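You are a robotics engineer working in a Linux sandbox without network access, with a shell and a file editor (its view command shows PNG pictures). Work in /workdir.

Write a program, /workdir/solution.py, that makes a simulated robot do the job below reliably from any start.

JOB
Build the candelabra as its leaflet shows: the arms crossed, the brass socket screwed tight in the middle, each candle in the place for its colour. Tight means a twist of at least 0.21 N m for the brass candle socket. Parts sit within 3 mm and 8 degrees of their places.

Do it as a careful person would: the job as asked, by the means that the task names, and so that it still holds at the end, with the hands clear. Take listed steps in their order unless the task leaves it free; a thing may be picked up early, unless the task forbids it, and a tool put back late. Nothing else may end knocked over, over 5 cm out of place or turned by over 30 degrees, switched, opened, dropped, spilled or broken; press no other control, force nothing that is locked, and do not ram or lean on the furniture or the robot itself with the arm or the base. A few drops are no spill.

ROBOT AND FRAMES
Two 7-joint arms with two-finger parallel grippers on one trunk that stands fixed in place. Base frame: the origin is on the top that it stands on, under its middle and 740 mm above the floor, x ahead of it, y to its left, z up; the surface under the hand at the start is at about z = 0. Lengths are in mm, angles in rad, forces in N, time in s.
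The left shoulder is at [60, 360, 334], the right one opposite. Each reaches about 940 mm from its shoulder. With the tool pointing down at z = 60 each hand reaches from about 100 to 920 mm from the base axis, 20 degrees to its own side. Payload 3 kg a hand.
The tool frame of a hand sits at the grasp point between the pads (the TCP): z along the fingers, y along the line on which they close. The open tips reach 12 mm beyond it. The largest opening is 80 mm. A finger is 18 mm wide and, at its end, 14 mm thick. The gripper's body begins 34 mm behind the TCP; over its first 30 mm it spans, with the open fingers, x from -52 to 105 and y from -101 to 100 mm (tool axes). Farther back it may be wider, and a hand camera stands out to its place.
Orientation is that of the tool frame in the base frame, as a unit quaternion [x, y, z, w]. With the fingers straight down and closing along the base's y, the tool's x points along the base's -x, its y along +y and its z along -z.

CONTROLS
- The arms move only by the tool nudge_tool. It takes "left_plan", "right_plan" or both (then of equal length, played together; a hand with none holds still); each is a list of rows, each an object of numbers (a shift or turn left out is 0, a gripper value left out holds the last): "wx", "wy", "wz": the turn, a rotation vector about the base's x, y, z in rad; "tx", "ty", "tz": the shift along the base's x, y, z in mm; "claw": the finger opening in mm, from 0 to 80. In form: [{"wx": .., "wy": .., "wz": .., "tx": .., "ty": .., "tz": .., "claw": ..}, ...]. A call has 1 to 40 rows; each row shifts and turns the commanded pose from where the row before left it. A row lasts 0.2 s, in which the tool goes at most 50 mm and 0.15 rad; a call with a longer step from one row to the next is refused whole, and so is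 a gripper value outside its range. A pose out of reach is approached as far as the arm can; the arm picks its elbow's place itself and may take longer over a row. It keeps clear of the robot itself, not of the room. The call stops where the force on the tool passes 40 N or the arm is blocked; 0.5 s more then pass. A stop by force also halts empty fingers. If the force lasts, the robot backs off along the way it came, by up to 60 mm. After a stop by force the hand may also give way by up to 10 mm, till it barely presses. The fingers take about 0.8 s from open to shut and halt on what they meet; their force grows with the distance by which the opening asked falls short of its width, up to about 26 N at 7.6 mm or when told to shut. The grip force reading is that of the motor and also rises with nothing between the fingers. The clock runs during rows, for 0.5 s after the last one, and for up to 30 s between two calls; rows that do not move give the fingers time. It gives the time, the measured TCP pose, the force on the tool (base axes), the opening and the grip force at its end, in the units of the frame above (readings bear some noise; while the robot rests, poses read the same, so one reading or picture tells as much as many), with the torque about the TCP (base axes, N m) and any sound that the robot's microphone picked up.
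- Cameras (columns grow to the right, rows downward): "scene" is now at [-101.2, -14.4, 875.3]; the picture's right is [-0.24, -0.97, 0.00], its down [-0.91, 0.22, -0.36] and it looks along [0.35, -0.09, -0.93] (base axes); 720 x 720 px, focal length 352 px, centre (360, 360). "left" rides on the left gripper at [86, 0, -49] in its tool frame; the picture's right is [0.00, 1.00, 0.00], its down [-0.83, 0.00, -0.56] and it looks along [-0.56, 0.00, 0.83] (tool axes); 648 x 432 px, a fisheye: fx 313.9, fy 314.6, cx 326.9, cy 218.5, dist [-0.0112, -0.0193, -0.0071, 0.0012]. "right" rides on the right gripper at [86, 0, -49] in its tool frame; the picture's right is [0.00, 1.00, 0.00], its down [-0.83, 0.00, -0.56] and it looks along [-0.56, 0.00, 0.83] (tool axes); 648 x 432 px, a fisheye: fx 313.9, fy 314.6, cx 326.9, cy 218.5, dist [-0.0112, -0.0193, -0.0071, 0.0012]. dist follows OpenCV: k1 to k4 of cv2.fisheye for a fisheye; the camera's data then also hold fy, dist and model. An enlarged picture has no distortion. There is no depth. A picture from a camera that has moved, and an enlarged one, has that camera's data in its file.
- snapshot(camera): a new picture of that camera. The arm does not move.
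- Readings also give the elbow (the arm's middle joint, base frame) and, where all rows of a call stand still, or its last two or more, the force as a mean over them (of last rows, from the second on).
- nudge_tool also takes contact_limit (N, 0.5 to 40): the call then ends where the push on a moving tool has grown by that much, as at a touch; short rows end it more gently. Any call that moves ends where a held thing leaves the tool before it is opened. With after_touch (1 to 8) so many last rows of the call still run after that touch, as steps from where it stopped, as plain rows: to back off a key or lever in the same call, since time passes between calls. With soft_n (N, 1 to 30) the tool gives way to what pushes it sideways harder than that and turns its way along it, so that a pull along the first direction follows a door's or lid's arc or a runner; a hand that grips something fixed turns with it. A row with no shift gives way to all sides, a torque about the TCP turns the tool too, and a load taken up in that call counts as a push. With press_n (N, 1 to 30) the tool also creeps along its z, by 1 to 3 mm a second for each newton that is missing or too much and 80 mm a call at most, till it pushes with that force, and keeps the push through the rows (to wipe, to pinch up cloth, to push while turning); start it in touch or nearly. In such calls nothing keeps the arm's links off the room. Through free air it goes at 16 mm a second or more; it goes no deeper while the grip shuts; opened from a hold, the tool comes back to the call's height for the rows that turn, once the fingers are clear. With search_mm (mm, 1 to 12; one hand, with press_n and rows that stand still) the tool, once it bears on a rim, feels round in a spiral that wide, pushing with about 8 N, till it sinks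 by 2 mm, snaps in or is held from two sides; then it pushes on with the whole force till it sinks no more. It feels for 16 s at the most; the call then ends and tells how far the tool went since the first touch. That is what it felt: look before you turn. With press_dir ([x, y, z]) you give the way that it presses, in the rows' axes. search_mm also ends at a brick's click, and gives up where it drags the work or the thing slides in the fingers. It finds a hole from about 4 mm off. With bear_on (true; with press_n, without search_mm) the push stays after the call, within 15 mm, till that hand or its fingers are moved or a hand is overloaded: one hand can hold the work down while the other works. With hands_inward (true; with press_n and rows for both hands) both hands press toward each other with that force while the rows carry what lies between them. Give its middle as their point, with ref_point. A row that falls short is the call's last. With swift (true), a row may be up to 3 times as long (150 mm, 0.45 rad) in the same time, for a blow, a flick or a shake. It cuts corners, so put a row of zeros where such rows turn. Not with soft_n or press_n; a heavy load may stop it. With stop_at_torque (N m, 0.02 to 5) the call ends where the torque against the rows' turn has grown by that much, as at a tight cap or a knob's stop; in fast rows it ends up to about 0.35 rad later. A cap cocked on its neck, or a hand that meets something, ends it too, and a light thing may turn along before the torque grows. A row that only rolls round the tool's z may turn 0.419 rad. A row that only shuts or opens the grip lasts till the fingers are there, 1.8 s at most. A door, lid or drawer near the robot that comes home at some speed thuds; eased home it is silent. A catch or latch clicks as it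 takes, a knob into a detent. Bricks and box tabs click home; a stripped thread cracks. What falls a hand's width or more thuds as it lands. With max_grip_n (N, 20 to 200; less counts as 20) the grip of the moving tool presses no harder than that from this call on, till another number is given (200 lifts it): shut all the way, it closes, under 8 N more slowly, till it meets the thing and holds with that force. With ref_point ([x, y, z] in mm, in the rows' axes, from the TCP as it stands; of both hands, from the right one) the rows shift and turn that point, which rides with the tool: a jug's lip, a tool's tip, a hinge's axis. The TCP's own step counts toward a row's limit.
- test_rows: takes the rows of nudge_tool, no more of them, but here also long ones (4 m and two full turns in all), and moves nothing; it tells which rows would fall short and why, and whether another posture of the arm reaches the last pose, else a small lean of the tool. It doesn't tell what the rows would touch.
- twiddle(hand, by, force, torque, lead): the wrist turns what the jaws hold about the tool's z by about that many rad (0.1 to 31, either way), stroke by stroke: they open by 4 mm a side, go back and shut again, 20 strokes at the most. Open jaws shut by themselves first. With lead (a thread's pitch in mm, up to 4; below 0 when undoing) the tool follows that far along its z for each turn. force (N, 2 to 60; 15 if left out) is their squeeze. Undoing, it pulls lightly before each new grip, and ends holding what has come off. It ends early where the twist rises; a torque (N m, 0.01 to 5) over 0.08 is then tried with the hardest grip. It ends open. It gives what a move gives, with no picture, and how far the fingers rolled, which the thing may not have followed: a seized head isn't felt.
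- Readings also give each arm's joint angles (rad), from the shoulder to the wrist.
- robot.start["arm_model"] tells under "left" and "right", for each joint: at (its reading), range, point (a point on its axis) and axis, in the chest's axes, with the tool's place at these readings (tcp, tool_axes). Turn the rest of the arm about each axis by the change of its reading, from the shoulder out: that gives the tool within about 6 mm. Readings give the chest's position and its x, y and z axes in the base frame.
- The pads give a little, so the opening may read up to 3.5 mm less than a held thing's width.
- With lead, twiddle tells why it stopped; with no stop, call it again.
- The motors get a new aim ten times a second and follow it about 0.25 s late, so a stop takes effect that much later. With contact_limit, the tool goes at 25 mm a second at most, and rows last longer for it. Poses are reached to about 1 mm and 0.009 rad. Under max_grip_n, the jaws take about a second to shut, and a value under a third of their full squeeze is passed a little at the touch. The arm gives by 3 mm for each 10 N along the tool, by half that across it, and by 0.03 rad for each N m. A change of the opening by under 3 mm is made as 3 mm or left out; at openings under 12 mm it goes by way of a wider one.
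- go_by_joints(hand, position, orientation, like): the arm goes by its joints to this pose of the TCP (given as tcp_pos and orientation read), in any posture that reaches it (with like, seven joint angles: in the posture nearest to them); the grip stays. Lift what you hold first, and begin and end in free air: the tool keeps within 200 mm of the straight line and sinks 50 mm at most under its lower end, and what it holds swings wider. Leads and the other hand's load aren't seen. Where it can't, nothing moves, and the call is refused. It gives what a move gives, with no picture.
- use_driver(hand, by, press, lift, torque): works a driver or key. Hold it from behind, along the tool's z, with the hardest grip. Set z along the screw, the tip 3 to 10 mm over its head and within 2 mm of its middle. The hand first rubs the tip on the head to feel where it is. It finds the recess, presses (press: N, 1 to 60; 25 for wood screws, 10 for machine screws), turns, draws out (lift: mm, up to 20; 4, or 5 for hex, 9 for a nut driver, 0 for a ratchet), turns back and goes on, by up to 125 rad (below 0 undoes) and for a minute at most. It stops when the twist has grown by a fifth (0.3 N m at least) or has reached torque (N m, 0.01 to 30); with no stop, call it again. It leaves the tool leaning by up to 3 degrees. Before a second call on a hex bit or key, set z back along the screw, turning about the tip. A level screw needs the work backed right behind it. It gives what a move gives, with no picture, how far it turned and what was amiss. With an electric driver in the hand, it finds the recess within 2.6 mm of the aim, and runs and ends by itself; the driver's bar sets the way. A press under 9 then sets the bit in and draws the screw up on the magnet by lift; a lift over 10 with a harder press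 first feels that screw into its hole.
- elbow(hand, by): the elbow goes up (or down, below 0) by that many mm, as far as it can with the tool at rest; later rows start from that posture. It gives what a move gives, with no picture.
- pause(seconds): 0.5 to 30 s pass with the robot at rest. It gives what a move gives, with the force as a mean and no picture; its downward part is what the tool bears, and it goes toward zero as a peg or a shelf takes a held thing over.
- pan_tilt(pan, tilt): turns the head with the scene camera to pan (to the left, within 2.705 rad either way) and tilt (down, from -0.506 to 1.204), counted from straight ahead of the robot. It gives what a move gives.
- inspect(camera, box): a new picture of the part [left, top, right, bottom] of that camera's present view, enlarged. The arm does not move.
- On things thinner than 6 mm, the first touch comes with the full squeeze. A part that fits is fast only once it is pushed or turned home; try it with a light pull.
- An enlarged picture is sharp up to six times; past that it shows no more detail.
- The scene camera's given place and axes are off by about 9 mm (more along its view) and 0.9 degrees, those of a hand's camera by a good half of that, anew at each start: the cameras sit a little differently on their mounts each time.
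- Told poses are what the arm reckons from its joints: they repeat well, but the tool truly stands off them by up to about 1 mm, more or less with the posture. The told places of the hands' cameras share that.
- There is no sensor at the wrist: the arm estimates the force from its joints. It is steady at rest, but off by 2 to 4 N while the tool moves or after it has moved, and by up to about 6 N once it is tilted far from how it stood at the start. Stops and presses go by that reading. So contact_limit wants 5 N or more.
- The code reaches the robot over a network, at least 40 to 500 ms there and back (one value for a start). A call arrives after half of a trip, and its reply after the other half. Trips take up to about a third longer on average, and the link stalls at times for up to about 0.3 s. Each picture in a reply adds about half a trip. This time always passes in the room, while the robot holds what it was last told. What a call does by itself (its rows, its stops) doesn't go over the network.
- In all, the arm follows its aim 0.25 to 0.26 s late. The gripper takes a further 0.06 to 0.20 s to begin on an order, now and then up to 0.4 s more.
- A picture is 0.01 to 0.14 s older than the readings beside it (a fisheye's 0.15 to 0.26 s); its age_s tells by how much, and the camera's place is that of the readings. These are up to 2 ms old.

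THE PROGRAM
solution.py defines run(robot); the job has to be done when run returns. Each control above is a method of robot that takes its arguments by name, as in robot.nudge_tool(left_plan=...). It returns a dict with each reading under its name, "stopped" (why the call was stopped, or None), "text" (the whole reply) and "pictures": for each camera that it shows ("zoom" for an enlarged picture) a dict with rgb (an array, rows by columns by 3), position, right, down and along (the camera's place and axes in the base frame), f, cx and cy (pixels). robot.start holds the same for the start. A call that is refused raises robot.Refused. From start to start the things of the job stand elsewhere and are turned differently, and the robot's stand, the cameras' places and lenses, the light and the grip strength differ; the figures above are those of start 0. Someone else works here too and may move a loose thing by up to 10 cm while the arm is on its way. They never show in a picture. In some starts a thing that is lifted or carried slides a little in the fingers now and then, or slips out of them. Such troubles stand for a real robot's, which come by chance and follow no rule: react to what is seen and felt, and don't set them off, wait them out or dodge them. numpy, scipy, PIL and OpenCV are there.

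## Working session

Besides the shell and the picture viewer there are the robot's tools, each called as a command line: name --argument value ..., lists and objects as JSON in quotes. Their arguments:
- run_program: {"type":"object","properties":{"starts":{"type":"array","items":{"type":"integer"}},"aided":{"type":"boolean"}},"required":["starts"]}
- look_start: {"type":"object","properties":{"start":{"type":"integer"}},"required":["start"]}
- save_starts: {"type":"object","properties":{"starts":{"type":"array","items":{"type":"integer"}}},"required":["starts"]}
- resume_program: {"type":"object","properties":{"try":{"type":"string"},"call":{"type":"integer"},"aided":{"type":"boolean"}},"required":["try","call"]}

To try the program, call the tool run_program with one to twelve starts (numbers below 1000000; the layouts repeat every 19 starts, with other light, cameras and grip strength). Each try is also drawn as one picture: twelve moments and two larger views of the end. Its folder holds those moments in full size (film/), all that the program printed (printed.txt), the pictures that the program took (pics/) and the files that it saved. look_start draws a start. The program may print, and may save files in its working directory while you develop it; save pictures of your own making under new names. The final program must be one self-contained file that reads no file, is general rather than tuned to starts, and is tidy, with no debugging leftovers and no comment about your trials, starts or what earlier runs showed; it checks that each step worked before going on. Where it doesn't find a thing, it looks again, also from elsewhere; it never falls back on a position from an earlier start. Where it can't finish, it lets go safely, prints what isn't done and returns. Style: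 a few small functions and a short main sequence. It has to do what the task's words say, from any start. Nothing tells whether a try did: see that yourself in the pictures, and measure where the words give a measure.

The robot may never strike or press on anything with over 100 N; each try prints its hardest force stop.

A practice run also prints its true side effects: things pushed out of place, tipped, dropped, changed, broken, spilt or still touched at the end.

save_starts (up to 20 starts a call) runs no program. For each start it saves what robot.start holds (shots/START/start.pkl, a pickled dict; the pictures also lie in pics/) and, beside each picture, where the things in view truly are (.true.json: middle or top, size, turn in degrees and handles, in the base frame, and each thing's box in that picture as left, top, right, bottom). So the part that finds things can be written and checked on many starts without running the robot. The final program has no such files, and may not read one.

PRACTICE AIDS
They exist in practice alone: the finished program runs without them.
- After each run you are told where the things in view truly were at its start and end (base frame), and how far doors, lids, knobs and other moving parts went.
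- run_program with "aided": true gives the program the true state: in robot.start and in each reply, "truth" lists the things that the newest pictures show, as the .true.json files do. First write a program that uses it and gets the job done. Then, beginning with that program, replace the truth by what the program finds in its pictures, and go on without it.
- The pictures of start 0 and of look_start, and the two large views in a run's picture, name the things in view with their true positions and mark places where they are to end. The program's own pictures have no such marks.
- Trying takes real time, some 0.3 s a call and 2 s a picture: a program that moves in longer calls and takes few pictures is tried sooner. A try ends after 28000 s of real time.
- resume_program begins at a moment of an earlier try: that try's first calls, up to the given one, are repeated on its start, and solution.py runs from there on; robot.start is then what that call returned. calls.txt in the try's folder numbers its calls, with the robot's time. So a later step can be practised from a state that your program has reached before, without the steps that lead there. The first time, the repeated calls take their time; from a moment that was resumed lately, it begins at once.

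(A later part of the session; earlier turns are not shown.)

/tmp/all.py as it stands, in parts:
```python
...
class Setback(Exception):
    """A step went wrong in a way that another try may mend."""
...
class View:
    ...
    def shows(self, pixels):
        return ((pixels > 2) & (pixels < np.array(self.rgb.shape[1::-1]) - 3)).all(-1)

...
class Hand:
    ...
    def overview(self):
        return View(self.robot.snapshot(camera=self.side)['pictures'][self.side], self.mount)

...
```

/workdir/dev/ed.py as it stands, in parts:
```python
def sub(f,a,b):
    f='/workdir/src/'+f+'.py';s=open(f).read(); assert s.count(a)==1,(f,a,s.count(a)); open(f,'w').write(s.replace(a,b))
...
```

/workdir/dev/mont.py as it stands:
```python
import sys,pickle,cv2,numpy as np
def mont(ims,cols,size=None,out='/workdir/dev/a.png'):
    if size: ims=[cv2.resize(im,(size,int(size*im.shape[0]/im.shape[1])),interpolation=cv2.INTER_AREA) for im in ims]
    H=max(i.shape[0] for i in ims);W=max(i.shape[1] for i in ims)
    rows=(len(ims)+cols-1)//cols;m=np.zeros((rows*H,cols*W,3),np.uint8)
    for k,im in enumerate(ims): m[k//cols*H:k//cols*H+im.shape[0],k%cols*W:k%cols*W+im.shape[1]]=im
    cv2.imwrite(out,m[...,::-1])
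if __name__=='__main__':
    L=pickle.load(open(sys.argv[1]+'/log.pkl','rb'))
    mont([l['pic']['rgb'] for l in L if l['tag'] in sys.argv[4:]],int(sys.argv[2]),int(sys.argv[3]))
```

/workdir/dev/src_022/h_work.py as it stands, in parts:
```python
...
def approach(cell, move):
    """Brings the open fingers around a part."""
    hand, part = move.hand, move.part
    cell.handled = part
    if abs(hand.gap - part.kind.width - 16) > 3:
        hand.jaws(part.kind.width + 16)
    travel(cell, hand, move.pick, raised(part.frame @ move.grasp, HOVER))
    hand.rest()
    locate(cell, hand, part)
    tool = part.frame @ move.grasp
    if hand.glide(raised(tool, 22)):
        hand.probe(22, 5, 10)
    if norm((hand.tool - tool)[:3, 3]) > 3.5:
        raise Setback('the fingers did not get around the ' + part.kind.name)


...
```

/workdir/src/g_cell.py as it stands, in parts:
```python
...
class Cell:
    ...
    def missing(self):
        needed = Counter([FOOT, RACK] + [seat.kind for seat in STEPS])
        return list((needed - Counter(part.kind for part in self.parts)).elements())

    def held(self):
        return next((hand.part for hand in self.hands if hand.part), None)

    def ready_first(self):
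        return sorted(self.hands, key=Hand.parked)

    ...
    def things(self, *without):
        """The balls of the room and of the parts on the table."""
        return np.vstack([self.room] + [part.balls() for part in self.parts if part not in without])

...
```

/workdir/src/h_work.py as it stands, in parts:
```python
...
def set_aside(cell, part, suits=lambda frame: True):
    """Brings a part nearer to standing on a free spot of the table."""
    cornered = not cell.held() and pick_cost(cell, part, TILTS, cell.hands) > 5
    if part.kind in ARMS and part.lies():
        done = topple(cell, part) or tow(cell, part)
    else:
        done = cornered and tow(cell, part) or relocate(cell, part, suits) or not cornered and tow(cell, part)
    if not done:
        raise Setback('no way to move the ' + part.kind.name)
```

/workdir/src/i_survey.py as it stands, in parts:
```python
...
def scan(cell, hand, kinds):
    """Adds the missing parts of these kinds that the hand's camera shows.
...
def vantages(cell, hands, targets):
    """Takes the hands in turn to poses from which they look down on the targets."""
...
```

```bash
cd /workdir/dev; ./w 022_start56 278 384 150 | grep -v "go_by\|nudge" | head -60; sed -n 1,216p ../src/i_survey.py
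```

```text
278 l by=[0. 0. 51.] -> [432.7 400.3 77.8] F [-2.3 -0.8 -0.7] gap 41.6 0.1 
278 SET_ASIDE silver socket [336.7 -121.73 0.]
282 TAKE left silver socket cost 0.3 at [336.7 -121.73] -> [550. 140. 0.]
286 fit locate SILVER_SOCKET [335.15 -114.44 -0.] moved [-1.54 7.28 -0.] seen 0.03
286 PRINT Setback: the silver socket is not where it was
286 RECOVER 
286 CHECKPOINT 286 recover
290 fit fit_foot peg [436.25 -108.78 0.13] yaw 1.545 lean 0.003 moved [-0.48 0.42 0.13] seen 0.55
294 fit orient_stem peg [436.32 -109.58 0.08] yaw 1.570 moved [0.07 -0.8 0.08] seen 0.85
294 FILL 0 long bead
306 SET_ASIDE silver socket [59.22 447.85 13.75] yaw -2.745 lean 1.571
306 PRINT Setback: no way to move the silver socket
306 RECOVER 
306 CHECKPOINT 306 recover
310 fit fit_foot peg [436.23 -108.96 -0.37] yaw 1.570 lean 0.003 moved [-0.1 0.62 -0.37] seen 0.60
314 fit orient_stem peg [436.39 -109.51 0.05] yaw 1.572 moved [0.17 -0.55 0.05] seen 0.82
314 FILL 0 long bead
321 fit fit_foot peg [367.87 129.06 10.16] lean 0.009 moved [-23.71 -14.13 10.16] seen 0.09
382 SET_ASIDE drip pan [160.46 -379.51 0.]
383 oracle no r [-184.12 -217.23 -353.51 0.31 0.46 0.13]
384 oracle no r [-188.24 -219.54 -353.51 0.36 0.41 -0.12]
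# ---------------------------------------------------------------- finding the things

def tints(view):
    rgb = cv2.GaussianBlur(view.rgb.astype(np.float32), (0, 0), 0.8) + 3
    return rgb / rgb.sum(2, keepdims=True)


def table_tint(view):
    pixels = view.project(grid((130, 400, 0), 10) + (270, 0, 0))
    x, y = pixels[view.shows(pixels)].astype(int).T
    return np.median(tints(view)[y, x], 0)


def stands_out(tint, table):
    return norm(tint - table, axis=-1) > 0.075


def tints_within(view, points):
    outline = hull(view.project(points)).astype(np.int32)
    return tints(view)[cv2.fillConvexPoly(np.zeros(view.rgb.shape[:2], np.uint8), outline, 1) > 0]


def hull(pixels):
    return cv2.convexHull(pixels.astype(np.float32))[:, 0]


def outline(view, kind, frame):
    return hull(view.project(carry(frame, kind.shape.edges(carry(inv(frame), view.eye))[0])))


def box_centre(points):
    return (points.min(0) + points.max(0)) / 2


def paint(mask, view, balls, value):
    for ball in balls:
        radius = ball[3] * view.pixels_per_mm(ball[:3])
        cv2.circle(mask, tuple(map(int, view.project(ball[:3]))), int(radius + 1), value, -1)


def blobs(hand, view, known):
    """Outlines of what stands on the table, well in view, outside the known balls."""
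    mask = stands_out(tints(view), table_tint(view)).astype(np.uint8)
    paint(mask, view, known + (0, 0, 0, 3), 0)
    paint(mask, view, placed(view.told @ inv(hand.camera), np.vstack([hand.load(), PALM[:13]])) + (0, 0, 0, 2), 1)
    count, labels = cv2.connectedComponents(cv2.morphologyEx(mask, cv2.MORPH_CLOSE, np.ones((3, 3))))
    for label in range(1, count):
        pixels = np.argwhere(labels == label)[:, ::-1]
        points = view.on_level(hull(pixels), 15)
        steep = unit(view.eye - box_centre(points))[2] > 0.76
        if len(pixels) > 50 and view.shows(pixels).all() and steep and cdist(points, points).max() < 380:
            yield hull(pixels)


def stances(kind):
    """For each way in which a kind of part can rest on the table: its poses about the origin."""
    size = np.ptp(kind.balls[:, :3], axis=0).max() + kind.width
    for rest in rests(kind):
        if abs(rest[2, 2]) < 0.9:
            yaws = np.arange(0, 2 * np.pi, (5 if kind.keyed else 9) / size)
        else:
            yaws = np.arange(0, np.pi, 5 / size) if kind.keyed and kind is not FOOT else [0]
        yield [upright((0, 0, 0), yaw) @ rest for yaw in yaws]


def guesses(view, blob, kind, hidden):
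    """The poses of a kind of part in which its outline is much like the blob. A share of it may be hidden."""
    rated, level, area = [], min(kind.height / 2, 30), cv2.contourArea(blob)
    middle = view.on_level(box_centre(blob), level)
    for frames in stances(kind):
        for frame in frames:
            frame = shifted(frame, middle * (1, 1, 0))
            shape = outline(view, kind, frame)
            if not 0.3 * (1 - hidden) < area / cv2.contourArea(shape) < 3.5:
                break
            common = cv2.intersectConvexConvex(blob, shape + box_centre(blob) - box_centre(shape))[0]
            rated.append((common / (area + cv2.contourArea(shape) - common),
                          shifted(frame, middle - view.on_level(box_centre(shape), level))))
    best = max([likeness for likeness, _ in rated] + [0.5])
    return [frame for likeness, frame in rated if likeness > (best - 0.15) * (1 - hidden)]


def fit_foot(shape, frame, view, reach=35, step=1.5):
    """Finds the foot near a frame, with a camera that may sit well off its told place."""
    return fit(shape, [frame], view, grid((reach, reach, 0), step), (9, 9, 9, 0.015, 0.015, 0), blur_mm=step / 1.5, coarse=(2.5, 1.8, 1.3))


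def identify(cell, hand, overview, blob, kinds, hidden):
    """Enlarges a blob and tells which part it is, if any."""
    points = overview.on_level(blob, 15)
    size = cdist(points, points).max()
    view, reach = hand.look(box_centre(points), size / 2 + 20), 10 + 0.06 * size
    tint = tints_within(view, points)
    tint = tint[stands_out(tint, table_tint(overview))]
    best, part = 0.33, None
    for kind in kinds if len(tint) else ():
        unlike = norm(np.median(tint, 0) - kind.tint)
        offsets = grid((reach + hidden * kind.height / 2) * np.array([1, 1, 0]), reach / 11)
        for inverted, frames in groupby(guesses(overview, blob, kind, hidden) if unlike < 0.13 else [], lambda frame: frame[2, 2] < -0.9):
            frame, seen = fit_foot(BASE, next(frames), view) if kind is FOOT else fit(
                kind.shape, list(frames), view, offsets, (3, 3, 4, 0, 0, 0.1), blur_mm=reach / 15)
            level = min(rests(kind), key=lambda rest: abs(rest - frame)[2, 2])[2, 3]
            found = Part(kind, pose(view.on_level(view.project(frame[:3, 3]), level), frame[:3, :3]))
            if seen - 2 * unlike - 0.2 * inverted > best and clearance(found.balls(), cell.things()) > -18:
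                best, part = seen - 2 * unlike - 0.2 * inverted, found
    return part


def candles_in(hand, rack):
    """Finds the candles in the rack's holes and tells them by the tints at their tops."""
    view = hand.look(carry(rack.frame, (0, 0, 50)), 135)
    for x in np.arange(-2, 3) * 46:
        frame, seen = measure(TAPER, rack.frame @ pose((x, 0, 5)), view, (2, 2, 0), (1, 1, 0.5, 0, 0, 0))
        top = tints_within(view, carry(frame, np.vstack([ring(7, z)[0] for z in (65, 80)])))
        for kind in CANDLES:
            if seen > 0.24 and (norm(top - kind.tint, axis=1) < 0.06).sum() > 0.55 * len(top):
                yield Part(kind, frame)


def scan(cell, hand, kinds):
    """Adds the missing parts of these kinds that the hand's camera shows.

    A single part that stays lost may have rolled up against something, and is also looked for by a piece of it."""
    def note(part):
        if part and part.kind in cell.missing() and all(norm(part.middle() - known.middle()) > 15 for known in cell.parts):
            cell.parts.append(part)

    view, stray = hand.overview(), cell.setbacks > 1 and len(cell.missing()) == 1
    known = cell.things() if stray else cell.things()[len(cell.room):]
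    for blob in list(blobs(hand, view, known[known[:, 3] < FAR])):
        note(identify(cell, hand, view, blob, cell.missing() if stray else kinds, 0.7 * stray))
    for rack in cell.loose(RACK):
        if set(CANDLES) & set(cell.missing()) and unit(view.eye - rack.middle())[2] > 0.76:
            for candle in candles_in(hand, rack):
                note(candle)


def vantages(cell, hands, targets):
    """Takes the hands in turn to poses from which they look down on the targets."""
    for off, hand in product(np.roll((0, -1.1, 1.1), max(cell.setbacks - 1, 0)), hands):
        for target in targets(hand):
            camera = pose(axes=pointing(hand.heading_to(target) + off, -0.35)) @ hand.camera
            if visit(cell, hand, pose(target - 460 * camera[:3, 2], camera[:3, :3]) @ inv(hand.camera)):
                yield hand


def whole_table(hand):
    return np.array([(400, 200, 0), (330, 500, 0), (180, 130, 0)]) * (1, SIDES[hand.side], 1)


def survey(cell, kinds):
    """Looks over the table till no part of these kinds is missing."""
    stands = islice(vantages(cell, cell.ready_first(), whole_table), 10)
    while set(kinds) & set(cell.missing()):
        hand = next(stands, None)
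        if hand is None:
            raise Setback('could not find: ' + ', '.join(kind.name for kind in cell.missing() if kind in kinds))
        scan(cell, hand, kinds)


def find_leaflet(cell):
    """Finds the leaflet, which leans toward the wall, and makes both obstacles."""
    frames = [upright(at + (480, 0, 0), yaw) for at in grid((120, 480, 0), 60) for yaw in (-0.05, 0, 0.05)]
    for hand in vantages(cell, cell.hands, whole_table):
        view = hand.overview()
        shown = [frame for frame in frames if view.shows(view.project(carry(frame, LEAFLET.lines[0][:60]))).all()]
        frame, seen = fit(LEAFLET, shown or frames, view, grid((32, 32, 0), 4), (10, 10, 1, 0, 0.02, 0.05), blur_mm=3)
        if seen > 0.7:
            face = [(14, y, -8) + share * SLANT for y in np.linspace(-198, 198, 16) for share in np.linspace(0.05, 0.97, 12)]
            wall = (frame[0, 3] + 190 + FAR, 0, 0, FAR)
            cell.room = np.vstack([TRUNK, wall, placed(frame, np.insert(face, 3, 20, 1))])
            return
    raise Setback('could not find the leaflet')


def track_foot(cell):
    """Finds the foot anew near where it stood."""
    foot = cell.foot
    for hand in vantages(cell, cell.ready_first(), lambda hand: [foot.frame[:3, 3]]):
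        frame, seen = fit_foot(BASE, foot.frame, hand.look(foot.frame[:3, 3], 190), 115, 2.2)
        if seen > 0.22:
            cell.site_ready = cell.site_ready and norm((frame - foot.frame)[:2, 3]) < 6
            return cell.put_foot(frame)
    raise Setback('could not find the foot')


def orient_stem(cell):
    """Measures how the square stem is turned."""
    foot = cell.foot
    for hand in lookouts(cell, foot.middle()):
        view = hand.look(carry(foot.frame, (0, 0, 125)), 18)
        frame, seen = measure(STEM, foot.frame, view, (2.8, 2.8, 0), (1, 1, 0.5, 0, 0, 0.1), np.arange(-0.8, 0.8, 0.1))
        if seen > 0.3:
            return cell.put_foot(frame)
    raise Setback('could not tell how the foot is turned')


def orient_arm(cell, hand, arm):
    """Measures how a seated arm is turned; the foot is taken to turn with the long one. Tells whether it was seen."""
    view = hand.look(arm.middle(), 125)
    view.cover = np.vstack([part.balls() for part in cell.built() if part is not arm])
    frame, seen = measure(arm.kind.shape, arm.frame, view, (2.8, 2.8, 0), (1, 1, 0.5, 0, 0, 0.1), np.arange(-1.56, 1.57, 0.02), 1.4)
    if seen > 0.25 and arm.kind is LONG_ARM:
        cell.put_foot(rolled(cell.foot.frame, difference(arm.frame, frame)[5]))
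    elif seen > 0.25:
        arm.frame = upright(arm.frame[:3, 3], yaw_of(frame))
    return seen > 0.25


def orient(cell):
    """Measures how the candelabra is turned."""
    arms = [arm for arm in map(cell.seated, STEPS) if arm and arm.kind.keyed]
    if not arms:
        return orient_stem(cell)
    if not any(all(orient_arm(cell, hand, arm) for arm in arms) for hand in lookouts(cell, cell.foot.middle())):
        raise Setback('could not tell how the arms are turned')
```

```bash
cd /workdir/dev; awk '$1>=294 && $1<=382' ../runs/022_start56/log.txt | grep -E "blob|PRINT|go_by" | cut -c1-150 | head -60; cat t20.py; cat load.py
```

```text
 296  416.9| go_by l position=[397.28, 248.56, 369.6] -> [397.5, 248.4, 369.5] F [-1.5, -0.3, -2.5] T [0.15, -0.24, -0.04] gap 41.6 0.0 q [ 0.5  -0.53
 299  418.2|    blob [434.77 415.9 ] 0.7 None
 300  418.2|    blob [ 57.7  446.85] 0.7 None
 301  418.2|    blob [ 66.34 277.53] 0.7 None
 303  424.5| go_by l position=[289.76, 527.33, 369.6] -> [289.8, 527.4, 369.7] F [1.9, -0.8, -0.6] T [0.31, 0.25, 0.07] gap 41.6 0.1 q [-0.35 -0.78 -0
 306  425.8|    blob [ 56.33 450.38] 0.7 ('silver socket', '[ 59.22 447.85  13.75] yaw -2.745 lean 1.571', '0.39')
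 306  425.8| PRINT Setback: no way to move the silver socket
 308  431.9| go_by l position=[404.97, -72.4, 369.6] -> [404.7, -71.8, 369.3] F [-2.0, -0.3, -2.5] T [0.23, -0.18, -0.08] gap 41.6 0.0 q [ 0.81  0.22 
 312  436.4| go_by l position=[436.23, -108.96, 183.0] -> [437.1, -108.3, 183.1] F [-2.0, -1.6, -0.6] T [0.37, -0.13, 0.2] gap 41.6 0.0 q [ 0.8   0.35
 315  441.4| go_by l position=[355.49, 219.61, 369.6] -> [355.5, 219.0, 369.1] F [-0.5, -0.2, -0.5] T [0.2, 0.18, 0.06] gap 41.6 0.0 q [ 0.65 -0.49 -0
 318  442.7|    blob [175.25 218.17] 0.0 ('short arm', '[169.07 217.18   0.  ] yaw 0.026 lean 0.000', '0.52')
 319  442.7|    blob [213.03  73.54] 0.0 ('long arm', '[209.82  59.94   0.  ] yaw 1.570 lean 0.000', '0.53')
 320  442.7|    blob [434.51 405.36] 0.0 ('brass socket', '[430.18 401.66   0.  ] yaw 0.000 lean 0.000', '0.65')
 321  442.7|    blob [388.73 146.39] 0.0 ('rack', '[386.75 145.41   0.  ] yaw 1.428 lean 0.000', '0.69')
 322  442.7|    blob [ 285.26 -101.49] 0.0 ('silver socket', '[286.97 -81.28   0.  ] yaw 0.000 lean 0.000', '0.54')
 323  442.7|    blob [528.97 318.45] 0.0 ('brass collar', '[532.37 319.97   0.  ] yaw 0.000 lean 0.000', '0.53')
 324  442.7|    blob [510.55  77.71] 0.0 ('long bead', '[509.84  80.     0.  ] yaw 0.000 lean 0.000', '0.60')
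 327  459.9| go_by l position=[287.39, 476.54, 369.6] -> [287.2, 476.6, 369.7] F [1.1, -1.7, -0.1] T [0.5, 0.12, 0.2] gap 41.6 0.1 q [-0.27 -0.73 -0.1
 331  465.4| go_by l position=[156.43, 172.55, 369.6] -> [157.1, 171.9, 369.8] F [-0.1, -1.1, -2.7] T [0.33, 0.21, -0.08] gap 41.6 0.0 q [ 1.22 -0.89 
 334  466.6|    blob [ 4.29 11.13] 0.0 None
 335  472.3| go_by l position=[460.97, 328.1, 446.77] -> [461.5, 327.3, 446.3] F [-0.2, -2.0, 0.2] T [0.16, 0.04, 0.14] gap 41.6 0.1 q [ 0.13 -0.69 -0
 336  475.0| go_by l position=[370.72, 794.5, 584.69] -> [370.9, 793.9, 584.6] F [0.8, 0.1, -2.2] T [0.23, -0.03, 0.14] gap 41.6 0.1 q [-0.94 -0.5  -0
 337  478.1| go_by r position=[507.37, -479.22, 441.1] -> [507.0, -479.6, 441.2] F [0.5, 0.1, 0.8] T [0.09, -0.06, -0.02] gap 61.8 0.1 q [-0.22 -0.49 
 338  480.2| go_by r position=[355.97, -222.7, 369.82] -> [355.9, -222.8, 369.5] F [1.7, -1.4, 0.2] T [0.12, 0.13, -0.23] gap 61.8 0.2 q [ 0.46 -0.48 
 341  481.4|    blob [ 162.58 -377.6 ] 0.0 ('drip pan', '[ 160.46 -379.51    0.  ] yaw -0.000 lean 0.000', '0.81')
 342  481.4|    blob [ 268.63 -485.08] 0.0 ('drip pan', '[ 268.64 -488.4     0.  ] yaw -0.000 lean 0.000', '0.80')
 343  481.4|    blob [ 368.75 -551.08] 0.0 ('drip pan', '[ 370.13 -555.78    0.  ] yaw 0.000 lean 0.000', '0.66')
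 344  481.4|    blob [ 245.7  -185.29] 0.0 ('drip pan', '[ 244.69 -182.51    0.  ] yaw -0.000 lean 0.000', '0.75')
 345  481.4|    blob [ 418.74 -424.59] 0.0 ('silver socket', '[ 412.78 -413.69    0.  ] yaw -0.000 lean 0.000', '0.57')
 346  481.4|    blob [ 469.81 -469.61] 0.0 ('silver socket', '[ 460.93 -455.73    0.  ] yaw -0.000 lean 0.000', '0.63')
 347  481.4|    blob [ 586.98 -124.  ] 0.0 ('round bead', '[ 588.39 -123.21    0.  ] yaw -0.000 lean 0.000', '0.57')
 348  494.5| go_by r position=[285.23, -478.81, 369.82] -> [285.4, -478.5, 369.8] F [-0.1, -1.3, 0.6] T [0.13, -0.05, -0.14] gap 61.8 0.0 q [-0.41 -0.
 351  495.8|    blob [  64.07 -441.54] 0.0 None
 352  495.8|    blob [ 283.07 -643.92] 0.0 ('silver socket', '[ 281.84 -632.7     0.  ] yaw -0.000 lean 0.000', '0.56')
 353  501.5| go_by r position=[158.69, -174.72, 369.82] -> [158.9, -174.0, 369.8] F [-0.3, -0.4, -1.4] T [0.02, 0.01, -0.15] gap 61.8 0.1 q [ 1.15 -0.
 356  502.7|    blob [  56.74 -273.01] 0.7 None
 357  502.7|    blob [ 35.61 -31.79] 0.7 None
 358  507.3| go_by r position=[460.99, -331.5, 446.41] -> [461.5, -331.4, 446.6] F [1.1, 0.9, 0.9] T [-0.14, 0.22, 0.0] gap 61.8 0.1 q [ 0.1  -0.69 -0
 359  509.9| go_by r position=[370.72, -794.5, 584.69] -> [371.3, -794.5, 584.7] F [1.8, 1.8, -0.3] T [-0.16, 0.09, -0.26] gap 61.8 0.0 q [-0.93 -0.5 
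 360  513.0| go_by l position=[397.28, 248.56, 369.6] -> [397.6, 247.1, 369.7] F [-0.2, 1.7, -0.8] T [-0.13, 0.24, 0.03] gap 41.6 0.0 q [ 0.29 -0.54  
 363  514.2|    blob [ 56.3  447.25] 0.7 None
 364  514.2|    blob [ 66.54 277.77] 0.7 None
 365  518.4| go_by l position=[289.76, 527.33, 369.6] -> [289.5, 526.9, 369.7] F [0.3, -0.1, -1.1] T [0.21, 0.11, -0.06] gap 41.6 0.0 q [-0.48 -0.79  
 368  519.7|    blob [ 56.96 450.89] 0.7 None
 370  524.8| go_by l position=[207.23, 170.3, 369.6] -> [207.7, 170.0, 369.5] F [-0.4, -0.4, -2.7] T [0.18, 0.11, 0.09] gap 41.6 0.0 q [ 1.09 -0.95  0
 373  526.1|    blob [ 60.   272.85] 0.7 None
 374  529.9| go_by l position=[466.9, 335.0, 456.09] -> [467.1, 334.1, 456.3] F [0.3, -0.8, -1.0] T [-0.25, 0.08, 0.12] gap 41.6 0.0 q [ 0.07 -0.72  0
 375  532.5| go_by l position=[370.72, 794.5, 584.69] -> [370.2, 794.2, 584.3] F [1.9, -1.1, -2.1] T [0.26, 0.11, 0.32] gap 41.6 0.0 q [-0.93 -0.5  -0
 377  535.2| go_by r position=[514.57, -473.01, 448.01] -> [514.6, -472.6, 448.0] F [0.0, -1.3, 0.0] T [0.15, -0.12, 0.12] gap 61.8 0.0 q [-0.27 -0.52
 378  537.2| go_by r position=[359.8, -171.06, 369.82] -> [359.7, -170.2, 370.1] F [-0.6, -1.4, -1.2] T [0.18, -0.04, -0.2] gap 61.8 0.2 q [ 0.4  -0.5
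 381  538.5|    blob [  61.44 -267.46] 0.7 None
 382  538.5|    blob [563.57  17.63] 0.7 ('drip pan', '[570.11  20.81   0.  ] yaw -0.000 lean 0.000', '0.69')
from load import *
import json
def pic(run,name):
    p=json.load(open('/workdir/runs/%s/pics/%s.json'%(run,name)));p['rgb']=cv2.imread('/workdir/runs/%s/pics/%s.png'%(run,name))[...,::-1].copy();return p
if __name__=='__main__':
  print(open('/workdir/runs/017_start12/pics/013_zoom.json').read()[:600])
class H:
    def __init__(s,z): s.z=z
    def look(s,*a): return s.z
def pairs(run):
    names=sorted(os.path.basename(f)[:-4] for f in glob.glob('/workdir/runs/%s/pics/*.png'%run))
    ov=None
    for n in names[3:]:
        if n.endswith('zoom'): yield ov,n
        else: ov=n
import os
import glob,sys,pickle,numpy as np,cv2,types
sys.path.insert(0,'/workdir/dev')
from mont import mont
np.set_printoptions(suppress=True,precision=2,linewidth=170)
for f in sorted(glob.glob('/workdir/src/*.py')): exec(compile(open(f).read(),f,'exec'),globals())
def overlay(view,items,size=None,crop=None):
    im=view.rgb.copy()
    for (shape,frame),col in zip(items,[(0,255,0),(255,0,255),(255,255,0),(0,255,255)]*9):
        for u in model_edges(shape,frame,view)[2]: cv2.circle(im,(int(u[0]*16),int(u[1]*16)),24,col,-1,cv2.LINE_AA,4)
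    return im
def mountof(m): return pose(m[:3],turn(m[3:]))
def log(run):
    L=[];f=open('/workdir/runs/%s/log.pkl'%run,'rb')
    while f.peek(1): L.append(pickle.load(f))
    if isinstance(L[0],list): L=L[0]
    for l in L:
        l['pic']['rgb']=cv2.imdecode(l['pic']['jpg'],1);v=View(l['pic'],np.eye(4));l['mount']=inv(v.told)@l['frame'];l['view']=View(l['pic'],l['mount'])
    return L
```

```bash
cd /workdir/dev; for k in 51 53 54 55 57 59 60 68; do echo == $k; awk '/SCREW/{f=1} /FILL 7/{f=0} f' ../runs/022_start$k/log.txt | grep -E "claw=42" -B1 | tail -2 | cut -c1-190; done; grep -h -B3 -A1 "STOPPED.*40 N\|force on the tool passed\|passes 40" ../runs/022_start50/log.txt ../runs/022_start67/log.txt | cut -c1-260; grep -h STOPPED ../runs/022_*/log.txt | sed 's/.*STOPPED//' | cut -c1-60 | sed 's/[0-9.]\+/N/g' | sort | uniq -c
```

```text
== 51
 577  860.7| nudge l rows=1 by=[ 0.    0.    0.    0.    0.   -0.05] -> [388.0, -59.4, 155.1] F [1.9, 0.3, 7.3] T [0.2, 0.08, 0.15] gap 28.5 43.8   
 578  862.2| nudge l rows=1 by=[0 0 0 0 0 0] claw=42.0 -> [388.0, -59.4, 155.0] F [1.7, -0.8, -1.0] T [0.09, -0.01, -0.17] gap 42.1 0.1   
== 53
 562  773.4| nudge l rows=1 by=[ 0.    0.    0.    0.    0.   -0.05] -> [298.9, 46.4, 154.6] F [-2.5, 4.2, 12.7] T [-0.09, -0.05, 0.32] gap 29.9 29.9   
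 563  775.3| nudge l rows=1 by=[0 0 0 0 0 0] claw=42.0 -> [298.9, 46.4, 154.6] F [0.7, 1.0, 1.5] T [-0.15, -0.08, 0.01] gap 41.8 0.0   
== 54
 564  828.5| nudge l rows=1 by=[ 0.    0.    0.    0.    0.   -0.05] -> [232.8, 8.5, 154.6] F [-1.9, 3.1, 9.0] T [0.15, -0.17, 0.37] gap 28.5 26.0   
 565  830.5| nudge l rows=1 by=[0 0 0 0 0 0] claw=42.0 -> [232.7, 8.5, 154.5] F [-0.9, 0.6, 0.4] T [0.11, -0.22, 0.06] gap 42.2 0.0   
== 55
 530  868.2| nudge l rows=1 by=[ 0.    0.    0.    0.    0.   -0.05] -> [250.4, 97.7, 154.0] F [-0.3, 1.0, 6.0] T [-0.21, -0.2, 0.66] gap 28.5 37.1   
 531  869.7| nudge l rows=1 by=[0 0 0 0 0 0] claw=42.0 -> [250.4, 97.7, 154.0] F [-1.1, 1.6, -2.5] T [-0.24, -0.25, 0.27] gap 42.3 0.1   
== 57
 502  779.8| nudge l rows=1 by=[ 0.    0.    0.    0.    0.   -0.05] -> [364.5, -227.1, 154.5] F [-2.2, 1.7, 6.3] T [-0.18, 0.13, 0.29] gap 28.4 45.1   
 503  781.3| nudge l rows=1 by=[0 0 0 0 0 0] claw=42.0 -> [364.5, -227.1, 154.4] F [-0.5, 2.4, -0.5] T [-0.27, 0.09, -0.06] gap 42.3 0.0   
== 59
 784 1076.9| nudge l rows=1 by=[ 0.    0.    0.    0.    0.   -0.05] -> [361.7, 15.2, 154.7] F [-0.9, -0.9, 8.2] T [-0.02, 0.15, 0.18] gap 28.4 29.0   
 785 1078.5| nudge l rows=1 by=[0 0 0 0 0 0] claw=42.0 -> [361.7, 15.3, 154.6] F [-1.1, -0.2, -0.9] T [-0.13, 0.05, -0.22] gap 42.5 0.1   
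== 60
 561  793.3| nudge r rows=1 by=[ 0.    0.    0.    0.    0.   -0.05] -> [221.7, 62.4, 154.6] F [4.6, -2.8, 11.4] T [-0.21, -0.07, 0.47] gap 28.6 22.4   
 562  794.7| nudge r rows=1 by=[0 0 0 0 0 0] claw=42.0 -> [221.7, 62.4, 154.5] F [0.0, 0.4, 2.0] T [-0.18, -0.01, 0.09] gap 42.6 0.1   
== 68
 502  726.2| nudge l rows=1 by=[ 0.    0.    0.    0.    0.   -0.05] -> [273.3, -44.7, 155.0] F [-2.0, 3.8, 12.2] T [0.1, 0.15, 0.49] gap 28.9 29.1   
 503  727.7| nudge l rows=1 by=[0 0 0 0 0 0] claw=42.0 -> [273.3, -44.6, 155.0] F [0.6, 0.7, 1.3] T [0.04, 0.12, 0.01] gap 41.9 0.1   
 298  418.2|    refine measure_peg FOOT [230.81 -44.03   0.12] yaw 0.913 lean 0.002 moved [0.03 0.05 0.28] seen 0.52
 299  420.4| nudge l rows=2 by=[  0.59   0.45 -20.49   0.    -0.    -0.04] -> [230.8, -44.4, 155.2] F [1.0, -0.5, -2.1] T [-0.25, 0.19, -0.07] gap 27.0 43.3   
 300  422.4| nudge l contact_limit=14 rows=21 by=[  0.    0.  -50.5   0.    0.    0. ] -> [230.7, -44.3, 147.5] F [0.1, 0.4, -2.4] T [-0.28, 0.16, -0.17] gap 27.0 43.4  STOPPED stopped in row 7 (left hand): contact 
 301  428.0| nudge l press_n=8 search_mm=3 rows=2 by=[0 0 0 0 0 0] -> [229.5, -43.6, 100.5] F [0.7, -0.3, -2.2] T [-0.1, 0.07, -0.09] gap 27.0 43.1  STOPPED stopped in row 2 (left hand): the force on the tool passed its limit at 40 N (the readings are from aft
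 302  429.4| nudge l rows=1 by=[0 0 0 0 0 0] claw=40.0 -> [229.6, -43.8, 100.3] F [0.9, -0.7, -0.6] T [-0.12, 0.07, -0.07] gap 40.0 0.0   stops so far: 1, the hardest at 40 N
--
 417  504.9|    fit locate PAN pic 417 [  92.26 -460.75    0.34] yaw -0.000 lean 0.000 moved [-1.12 -0.9   0.34] seen 0.80
 418  507.0| nudge r rows=2 by=[ -1.12  -0.9  -27.66   0.     0.     0.  ] -> [105.0, -472.3, 38.4] F [0.5, -1.8, -0.1] T [0.14, -0.4, -0.01] gap 61.6 0.1   
 419  508.6| nudge r contact_limit=10 rows=5 by=[  0.   0. -22.   0.   0.   0.] -> [103.7, -472.4, 16.9] F [-2.1, -1.6, 2.3] T [-0.14, -0.65, -0.16] gap 61.6 0.1   
 420  510.4| nudge r rows=1 by=[0 0 0 0 0 0] claw=0.0 -> [111.8, -480.6, 21.6] F [2.7, -2.4, 4.1] T [-0.09, -0.32, -0.03] gap 0.0 33.3  STOPPED stopped in row 1 (right hand): the force on the tool passed its limit at 40 N (the readings are from after the stop)
 421  511.9| nudge r rows=1 by=[0 0 0 0 0 0] claw=62.0 -> [111.4, -479.0, 21.9] F [-0.9, -2.0, -0.2] T [-0.01, -0.37, -0.2] gap 62.0 0.1   stops so far: 1, the hardest at 40 N
     13  stopped in row N (left hand): contact 
      3  stopped in row N (left hand): it sank and bears again, or i
      1  stopped in row N (left hand): the force on the tool passed 
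     14  stopped in row N (left hand): the torque grew by the amoun
     18  stopped in row N (left hand): the torque grew by the amount
     22  stopped in row N (right hand): contact 
     10  stopped in row N (right hand): it sank and bears again, or 
      1  stopped in row N (right hand): the force on the tool passed
      2  stopped in row N (right hand): the held thing left the tool
      1  stopped in row N (right hand): the torque grew by the amou
```

```bash
cd /workdir/dev; cat ed.py; cat > e1.py <<'E'
from ed import *
sub('i_survey','''def scan(cell, hand, kinds):
    """Adds the missing parts of these kinds that the hand's camera shows.

    A single part that stays lost may have rolled up against something, and is also looked for by a piece of it."""
''','''def scan(cell, hand, kinds, stray):
    """Adds the missing parts of these kinds that the hand's camera shows. A stray one is known by a piece of it."""
''')
sub('i_survey','''    view, stray = hand.overview(), cell.setbacks > 1 and len(cell.missing()) == 1
    known = cell.things() if stray else cell.things()[len(cell.room):]
''','''    view, known = hand.overview(), cell.things() if stray else cell.things()[len(cell.room):]
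''')
sub('i_survey','''    """Looks over the table till no part of these kinds is missing."""
    stands = islice(vantages(cell, cell.ready_first(), whole_table), 10)
    while set(kinds) & set(cell.missing()):
        hand = next(stands, None)
        if hand is None:
            raise Setback('could not find: ' + ', '.join(kind.name for kind in cell.missing() if kind in kinds))
        scan(cell, hand, kinds)
''','''    """Looks over the table till no part of these kinds is missing. A last one may have rolled up against something."""
    stands = enumerate(islice(vantages(cell, cell.ready_first(), whole_table), 16))
    while set(kinds) & set(cell.missing()):
        count, hand = next(stands, (0, None))
        if hand is None:
            raise Setback('could not find: ' + ', '.join(kind.name for kind in cell.missing() if kind in kinds))
        scan(cell, hand, kinds, count >= 6 and len(cell.missing()) == 1)
''')
sub('h_work','''    cornered = not cell.held() and''','''    cell.handled = part
    cornered = not cell.held() and''')
E
python e1.py; cat ../src/j_calibrate.py; (OMP_NUM_THREADS=1 python -u mock.py 022_start52 022_start56 > m1.txt 2>&1 &  OMP_NUM_THREADS=1 python -u mock.py 022_start67 022_start55 > m2.txt 2>&1; wait); cat m1.txt m2.txt
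```

```text
def sub(f,a,b):
    f='/workdir/src/'+f+'.py';s=open(f).read(); assert s.count(a)==1,(f,a,s.count(a)); open(f,'w').write(s.replace(a,b))
def cut(f,a,b,new):
    f='/workdir/src/'+f+'.py';s=open(f).read(); i=s.index(a); j=s.index(b,i) if b else len(s); open(f,'w').write(s[:i]+new+s[j:])
# ---------------------------------------------------------------- calibrating the cameras

def best_mount(hand, foot, sights):
    """The camera's mount and the foot's place that agree best with the sightings of the foot."""
    marks = np.array([(0, 0, 8), (0, 0, 130)])

    def misfit(x):
        errors = [x[:3] / 6, x[3:6] / 0.01, (x[6:] - foot[:2, 3]) / 20]
        for told, sighted in sights:
            seen = carry(sighted, marks)
            miss = carry(inv(told @ pose(x[:3], turn(x[3:6]))), marks + (*x[6:], 0)) - seen
            errors.append((miss - 0.8 * unit(seen) * (miss * unit(seen)).sum(1, keepdims=True)).ravel() / 0.25)
        return np.concatenate(errors)

    x = least_squares(misfit, np.r_[difference(np.eye(4), hand.mount), foot[:2, 3]], loss='soft_l1', x_scale='jac').x
    return pose(x[:3], turn(x[3:6])), upright((*x[6:], 0), yaw_of(foot))


def calibrate(cell, hand):
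    """Looks at the foot from several sides to learn how the camera sits on the hand."""
    foot, sights = cell.foot, []
    stands = [(0, 290, 0), (1.3, 180, 0), (1.2, 225, 70), (-1.2, 225, -50), (-1.3, 180, 0), (0, 180, 0),
              (0.7, 300, 0), (-0.7, 300, 0), (0.6, 190, 0), (-0.6, 190, 0), (2, 200, 0), (-2, 200, 0)]
    for tilt, (off, height, ahead) in product((0, -0.35, 0.35), stands):
        axes = pointing(hand.heading_to(foot.middle()) + off, tilt)
        if len(sights) < 6 and visit(cell, hand, pose(foot.frame[:3, 3] - axes @ (ahead, 0, height), axes)):
            view = hand.look(foot.middle(), 100)
            found, seen = fit_foot(Compound((BASE, 0), (THREAD, 0)), foot.frame, view)
            if seen < 0.3 or sights[1:] and norm((found - foot.frame)[:2, 3]) > 7:
                raise Setback('the foot is not where it was')
            sights.append((view.told, inv(view.frame) @ found))
            hand.mount, foot.frame = best_mount(hand, foot.frame, sights)
    if len(sights) < 4:
        raise Setback('too few sights of the foot')
Still running in the background as job /tmp/bash_jobs.1000/f36910e2dd8f (pid 9850).
```

```bash
cd /workdir/dev; sleep 60; cat m1.txt m2.txt; ps aux | grep mock | head
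```

```text
== 022_start52
  rehearse [ 373. -104.] -0.14 1.22
  rehearse [ 373. -104.] 1.43 1.38
  aside short arm [ 37. 144.] -> [530. 340.] 
  drag drip pan [ 290. -296.] -> [ 220. -296.] 3.0
  aside drip pan [ 290. -296.] -> [ 220. -296.] lies
  aside drip pan [256. -87.] -> [570. 200.] 
  drag drip pan [ 220. -296.] -> [ 290. -366.] 2.1
  aside drip pan [ 220. -296.] -> [ 290. -366.] lies
  aside drip pan [ 290. -366.] -> [ 350. -380.] lies
  aside drip pan [ 350. -380.] -> [570. -20.] 
  aside brass socket [385. 336.] -> [570. 400.] 
  aside silver socket [ 354. -209.] -> [210.  20.] 
  stroke ('left', np.float64(-2.88), np.float64(4.5))
   r2.8 r0.6 l1.7 l0.3 r1.5 r0.6 l0.8 l0.8 l0.9 r1.6 r3.9 r1.0 l0.9 r1.0 r2.2 r1.2 r0.4 r1.1 r0.6 l0.8
   sim 1188 s, calls 454, oracle 118, cpu 62 s
      hits
== 022_start56
  rehearse [ 437. -109.] 0.05 1.48
  rehearse [ 437. -109.] 1.62 0.97
  aside long arm [112. -46.] -> [210.  60.] 
  drag drip pan [ 175. -381.] -> [ 245. -311.] 6.0
  aside drip pan [ 175. -381.] -> [ 245. -311.] 
  aside drip pan [ 412. -254.] -> [570.  20.] 
  aside brass socket [435. 352.] -> [435. 399.] lies
  aside brass socket [435. 399.] -> [430. 400.] 
  aside silver socket [ 337. -122.] -> [570. 120.] 
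  stroke ('left', np.float64(-2.88), np.float64(4.5))
   l0.4 r0.8 r3.3 r1.8 l1.1 l0.3 l0.9 l0.4 r1.5 l2.1 r3.4 r0.7 r0.4 r1.4 r1.3 r1.1 r0.7 r0.3 l1.0 r0.9
   sim 1100 s, calls 419, oracle 110, cpu 48 s
      hits
== 022_start67
  rehearse [ 196. -193.] -0.67 inf
  rehearse [ 196. -193.] 0.91 inf
  rehearse [ 270. -140.] 0.0 1.26
  aside foot [ 196. -193.] -> [ 270. -140.] 
  rehearse [ 270. -140.] -0.26 1.72
  rehearse [ 270. -140.] 1.31 2.23
  aside drip pan [ 408. -175.] -> [570. -80.] 
  drag drip pan [  93. -466.] -> [ 233. -466.] 6.8
  aside drip pan [  93. -466.] -> [ 233. -466.] 
  aside brass socket [541.  16.] -> [570. 280.] 
  aside silver socket [ 321. -213.] -> [190.  80.] 
  stroke ('left', np.float64(-2.88), np.float64(4.5))
  aside drip pan [ 233. -466.] -> [570. -80.] 
  aside silver socket [ 266. -413.] -> [570. -80.] 
   l0.2 r4.1 l1.1 l0.6 r3.5 l0.8 l0.3 l0.8 l3.5 r2.7 l1.5 l0.6 l4.3 r1.6 l0.7 l1.6 l1.3 l1.1 l0.6 l1.5
   sim 1190 s, calls 458, oracle 113, cpu 57 s
      hits
== 022_start55
  rehearse [155. -66.] 0.02 inf
  rehearse [155. -66.] 1.59 5.73
  rehearse [250. -80.] 0.0 3.26
  rehearse [250. 100.] 0.0 2.5
  aside foot [155. -66.] -> [250. 100.] 
  rehearse [250. 100.] 0.52 3.36
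  rehearse [250. 100.] 2.09 2.82
  aside long bead [167. 248.] -> [190. -80.] 
  aside round bead [187. 185.] -> [470.  20.] 
  aside drip pan [ 196. -292.] -> [ 270. -100.] 
  drag brass socket [312.  14.] -> [312. -56.] 5.3
  aside brass socket [312.  14.] -> [312. -56.] lies
  drag brass socket [312. -56.] -> [382. -56.] 1.8
  aside brass socket [312. -56.] -> [382. -56.] lies
  drag brass socket [382. -56.] -> [312. -56.] 1.7
  aside brass socket [382. -56.] -> [312. -56.] lies
  drag brass socket [312. -56.] -> [382. -56.] 1.7
  aside brass socket [312. -56.] -> [382. -56.] lies
  drag brass socket [382. -56.] -> [312. -56.] 1.7
  aside brass socket [382. -56.] -> [312. -56.] lies
  drag brass socket [312. -56.] -> [382. -56.] 1.7
  aside brass socket [312. -56.] -> [382. -56.] lies
  drag brass socket [382. -56.] -> [312. -56.] 1.7
  aside brass socket [382. -56.] -> [312. -56.] lies
  drag brass socket [312. -56.] -> [382. -56.] 1.7
  aside brass socket [312. -56.] -> [382. -56.] lies
  drag brass socket [382. -56.] -> [312. -56.] 1.7
  aside brass socket [382. -56.] -> [312. -56.] lies
  drag brass socket [312. -56.] -> [382. -56.] 1.7
  aside brass socket [312. -56.] -> [382. -56.] lies
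  drag brass socket [382. -56.] -> [312. -56.] 1.7
  aside brass socket [382. -56.] -> [312. -56.] lies
  drag brass socket [312. -56.] -> [382. -56.] 1.7
  aside brass socket [312. -56.] -> [382. -56.] lies
  drag brass socket [382. -56.] -> [312. -56.] 1.7
  aside brass socket [382. -56.] -> [312. -56.] lies
  drag brass socket [312. -56.] -> [382. -56.] 1.7
  aside brass socket [312. -56.] -> [382. -56.] lies
  drag brass socket [382. -56.] -> [312. -56.] 1.7
  aside brass socket [382. -56.] -> [312. -56.] lies
  drag brass socket [312. -56.] -> [382. -56.] 1.7
  aside brass socket [312. -56.] -> [382. -56.] lies
  drag brass socket [382. -56.] -> [312. -56.] 1.7
  aside brass socket [382. -56.] -> [312. -56.] lies
  drag brass socket [312. -56.] -> [382. -56.] 1.7
  aside brass socket [312. -56.] -> [382. -56.] lies
  drag brass socket [382. -56.] -> [312. -56.] 1.7
  aside brass socket [382. -56.] -> [312. -56.] lies
agent     9877  0.0  0.0   4320  2636 ?        S    12:40   0:00 grep mock
```

```bash
cd /workdir/dev; pkill -f mock.py; grep -E "blob.*(pan|socket).*lean (3|2)" ../runs/02*/log.txt ../runs/01[6-9]*/log.txt | cut -c1-170; grep -E "blob" ../runs/022_start52/log.txt | head -30 | cut -c1-150; sed -n 318,335p ../src/g_cell.py
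```

```text
../runs/021_start40/log.txt:  81  107.6|    blob [ 369.39 -366.8 ] [0.33 0.33 0.33] ('drip pan', '[ 372.69 -369.84    9.  ] yaw 0.000 lean 3.142', '0.75')
../runs/021_start40/log.txt: 179  288.5|    blob [ 369.05 -366.89] [0.33 0.33 0.33] ('drip pan', '[ 372.53 -369.95    9.  ] yaw 0.000 lean 3.142', '0.71')
../runs/021_start44/log.txt:  81   98.6|    blob [ 308.57 -270.15] [0.34 0.33 0.33] ('drip pan', '[ 309.08 -269.15    9.  ] yaw -0.000 lean 3.142', '0.72')
../runs/021_start44/log.txt: 172  242.9|    blob [ 308.73 -270.29] [0.34 0.33 0.33] ('drip pan', '[ 309.01 -269.11    9.  ] yaw 0.000 lean 3.142', '0.75')
../runs/021_start44/log.txt: 194  271.4|    blob [ 312.17 -270.44] [0.34 0.33 0.33] ('drip pan', '[ 307.73 -268.52    9.  ] yaw 0.000 lean 3.142', '0.71')
../runs/021_start48/log.txt: 110  129.4|    blob [ 387.59 -574.05] [0.35 0.33 0.32] ('drip pan', '[ 387.42 -585.96    9.  ] yaw 0.000 lean 3.142', '0.64')
../runs/021_start48/log.txt: 168  219.1|    blob [ 384.51 -575.18] [0.35 0.33 0.32] ('drip pan', '[ 387.18 -585.98    9.  ] yaw -0.000 lean 3.142', '0.65')
../runs/021_start48/log.txt: 197  244.3|    blob [ 395.36 -277.33] [0.35 0.33 0.32] ('drip pan', '[ 389.14 -280.24    9.  ] yaw 0.000 lean 3.142', '0.82')
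../runs/021_start48/log.txt: 309  392.8|    blob [ 386.37 -572.84] [0.35 0.33 0.32] ('drip pan', '[ 387.2  -585.77    9.  ] yaw 0.000 lean 3.142', '0.63')
../runs/021_start48/log.txt: 310  392.8|    blob [ 389.42 -378.27] [0.35 0.33 0.32] ('drip pan', '[ 392.36 -382.27    9.  ] yaw 0.000 lean 3.142', '0.71')
../runs/021_start48/log.txt: 314  392.8|    blob [ 391.92 -278.6 ] [0.35 0.33 0.32] ('drip pan', '[ 389.05 -278.59    9.  ] yaw 0.000 lean 3.142', '0.60')
../runs/021_start48/log.txt: 404  523.7|    blob [ 388.09 -572.55] [0.35 0.33 0.32] ('drip pan', '[ 387.09 -585.84    9.  ] yaw -0.001 lean 3.142', '0.62')
../runs/021_start48/log.txt: 459  605.7|    blob [ 392.83 -277.33] [0.35 0.33 0.32] ('drip pan', '[ 391.91 -279.46    9.  ] yaw 0.000 lean 3.142', '0.68')
../runs/021_start48/log.txt: 505  656.0|    blob [150.26 -39.87] [0.34 0.33 0.33] ('drip pan', '[148.38 -44.59   9.  ] yaw -0.000 lean 3.142', '0.63')
../runs/021_start48/log.txt: 512  667.8|    blob [ 390.54 -379.73] [0.35 0.33 0.32] ('drip pan', '[ 389.68 -382.06    9.  ] yaw 0.000 lean 3.142', '0.70')
../runs/021_start48/log.txt: 513  667.8|    blob [ 389.54 -281.62] [0.35 0.33 0.32] ('drip pan', '[ 389.12 -280.2     9.  ] yaw 0.000 lean 3.142', '0.82')
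../runs/021_start48/log.txt: 544  713.4|    blob [ 383.98 -575.95] [0.35 0.33 0.33] ('drip pan', '[ 387.28 -585.7     9.  ] yaw -0.000 lean 3.142', '0.67')
../runs/021_start48/log.txt: 646  888.1|    blob [ 345.6 -268.1] [0.35 0.33 0.32] ('drip pan', '[ 341.76 -269.54    9.  ] yaw 0.000 lean 3.142', '0.68')
../runs/021_start49/log.txt: 458  607.8|    blob [ 421.1  -150.41] [0.33 0.33 0.34] ('drip pan', '[ 421.05 -145.68    9.  ] yaw -0.000 lean 3.142', '0.59')
../runs/022_start50/log.txt: 537  734.6|    blob [ 283.43 -324.96] 0.0 ('drip pan', '[ 282.26 -327.83    9.  ] yaw 0.000 lean 3.142', '0.65')
../runs/022_start51/log.txt: 802 1141.2|    blob [452.25 -23.02] 0.7 ('drip pan', '[458.52 -27.4    9.  ] yaw 0.000 lean 3.142', '0.62')
../runs/022_start52/log.txt:  88  119.0|    blob [ 289.66 -296.87] 0.0 ('drip pan', '[ 289.59 -296.37    9.  ] yaw -0.000 lean 3.142', '0.67')
  11   15.2|    blob [ 110.03 -177.38] 0.0 None
  12   15.2|    blob [ 285.88 -595.25] 0.0 None
  13   15.2|    blob [ 288.73 -295.98] 0.0 None
  14   15.2|    blob [ 247.47 -200.15] 0.0 None
  15   15.2|    blob [ 403.84 -457.33] 0.0 None
  16   15.2|    blob [254.73 -87.51] 0.0 None
  17   15.2|    blob [ 365.09 -300.79] 0.0 None
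  18   15.2|    blob [ 356.7  -204.29] 0.0 None
  19   15.2|    blob [ 370.44 -105.49] 0.0 ('foot', '[372.48 -99.     0.  ] yaw -0.000 lean 0.010', '0.00')
  20   15.2|    blob [233.6   93.11] 0.0 None
  21   15.2|    blob [ 464.74 -330.65] 0.0 None
  86  119.0|    blob [ 113.29 -179.6 ] 0.0 ('round bead', '[ 112.31 -178.37    0.  ] yaw 0.000 lean 0.000', '0.62')
  87  119.0|    blob [ 284.19 -592.86] 0.0 ('drip pan', '[ 284.74 -598.62    0.  ] yaw 0.000 lean 0.000', '0.63')
  88  119.0|    blob [ 289.66 -296.87] 0.0 ('drip pan', '[ 289.59 -296.37    9.  ] yaw -0.000 lean 3.142', '0.67')
  89  119.0|    blob [ 248.16 -202.03] 0.0 ('drip pan', '[ 247.58 -200.83    0.  ] yaw 0.000 lean 0.000', '0.74')
  90  119.0|    blob [ 400.82 -457.38] 0.0 ('silver socket', '[ 395.57 -443.91    0.  ] yaw -0.000 lean 0.000', '0.56')
  91  119.0|    blob [256.51 -91.86] 0.0 ('drip pan', '[255.97 -87.43   0.  ] yaw -0.000 lean 0.000', '0.70')
  92  119.0|    blob [ 363.01 -302.99] 0.0 ('silver socket', '[ 360.46 -298.85    0.  ] yaw -0.000 lean 0.000', '0.74')
  93  119.0|    blob [ 356.31 -208.25] 0.0 ('silver socket', '[ 353.87 -208.87    0.  ] yaw 0.000 lean 0.000', '0.80')
  94  119.0|    blob [236.44  85.23] 0.0 ('brass collar', '[235.94  91.02  -0.  ] yaw -0.000 lean 0.000', '0.59')
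  95  119.0|    blob [ 460.76 -333.01] 0.0 ('silver socket', '[ 452.67 -326.59    0.  ] yaw 0.000 lean 0.000', '0.55')
 100  137.5|    blob [  36.65 -418.4 ] 0.0 None
 101  137.5|    blob [  58.15 -440.68] 0.0 None
 102  137.5|    blob [ 423.03 -605.74] 0.0 ('drip pan', '[ 428.48 -608.1     0.  ] yaw 0.000 lean 0.000', '0.55')
 107  146.8|    blob [  7.79 -11.31] 0.0 None
 108  146.8|    blob [-14.24   6.61] 0.0 None
 116  163.0|    blob [293.56 186.68] 0.0 ('long arm', '[292.96 182.17   0.  ] yaw 1.664 lean 0.000', '0.55')
 117  163.0|    blob [388.83 358.09] 0.0 ('brass socket', '[385.3  336.33  15.  ] yaw 2.900 lean 1.571', '0.49')
 118  163.0|    blob [345.52 194.22] 0.0 ('long bead', '[346.48 195.49   0.  ] yaw 0.000 lean 0.000', '0.70')
 119  163.0|    blob [437.82 152.78] 0.0 ('rack', '[435.85 149.27   0.  ] yaw 1.859 lean 0.000', '0.65')
    for _ in range(12):
        best = merit.argmax()
        yield np.r_[spots[best], 0]
        merit[norm(spots - spots[best], axis=1) < 70] = -np.inf


def table_reach(cell, hand, part):
    return Reach(cell, hand, cell.obstacles(hand, part), part.opening(), HOVER)


def landings(part):
    """Poses about the origin in which a part may be let go on its way to standing, the best first.

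    The hand that has turned a part over cannot come as low as the table, so the part may have to fall a little."""
    if part.on_side():
        return [pose((0, 0, max(25 - part.kind.grip, 0))), shifted(part.frame, -part.middle() * (1, 1, 0))]
    return [pose((0, 0, z), about(0, 1.35)) for z in (36, 44)] if part.lies() else [pose()]
```

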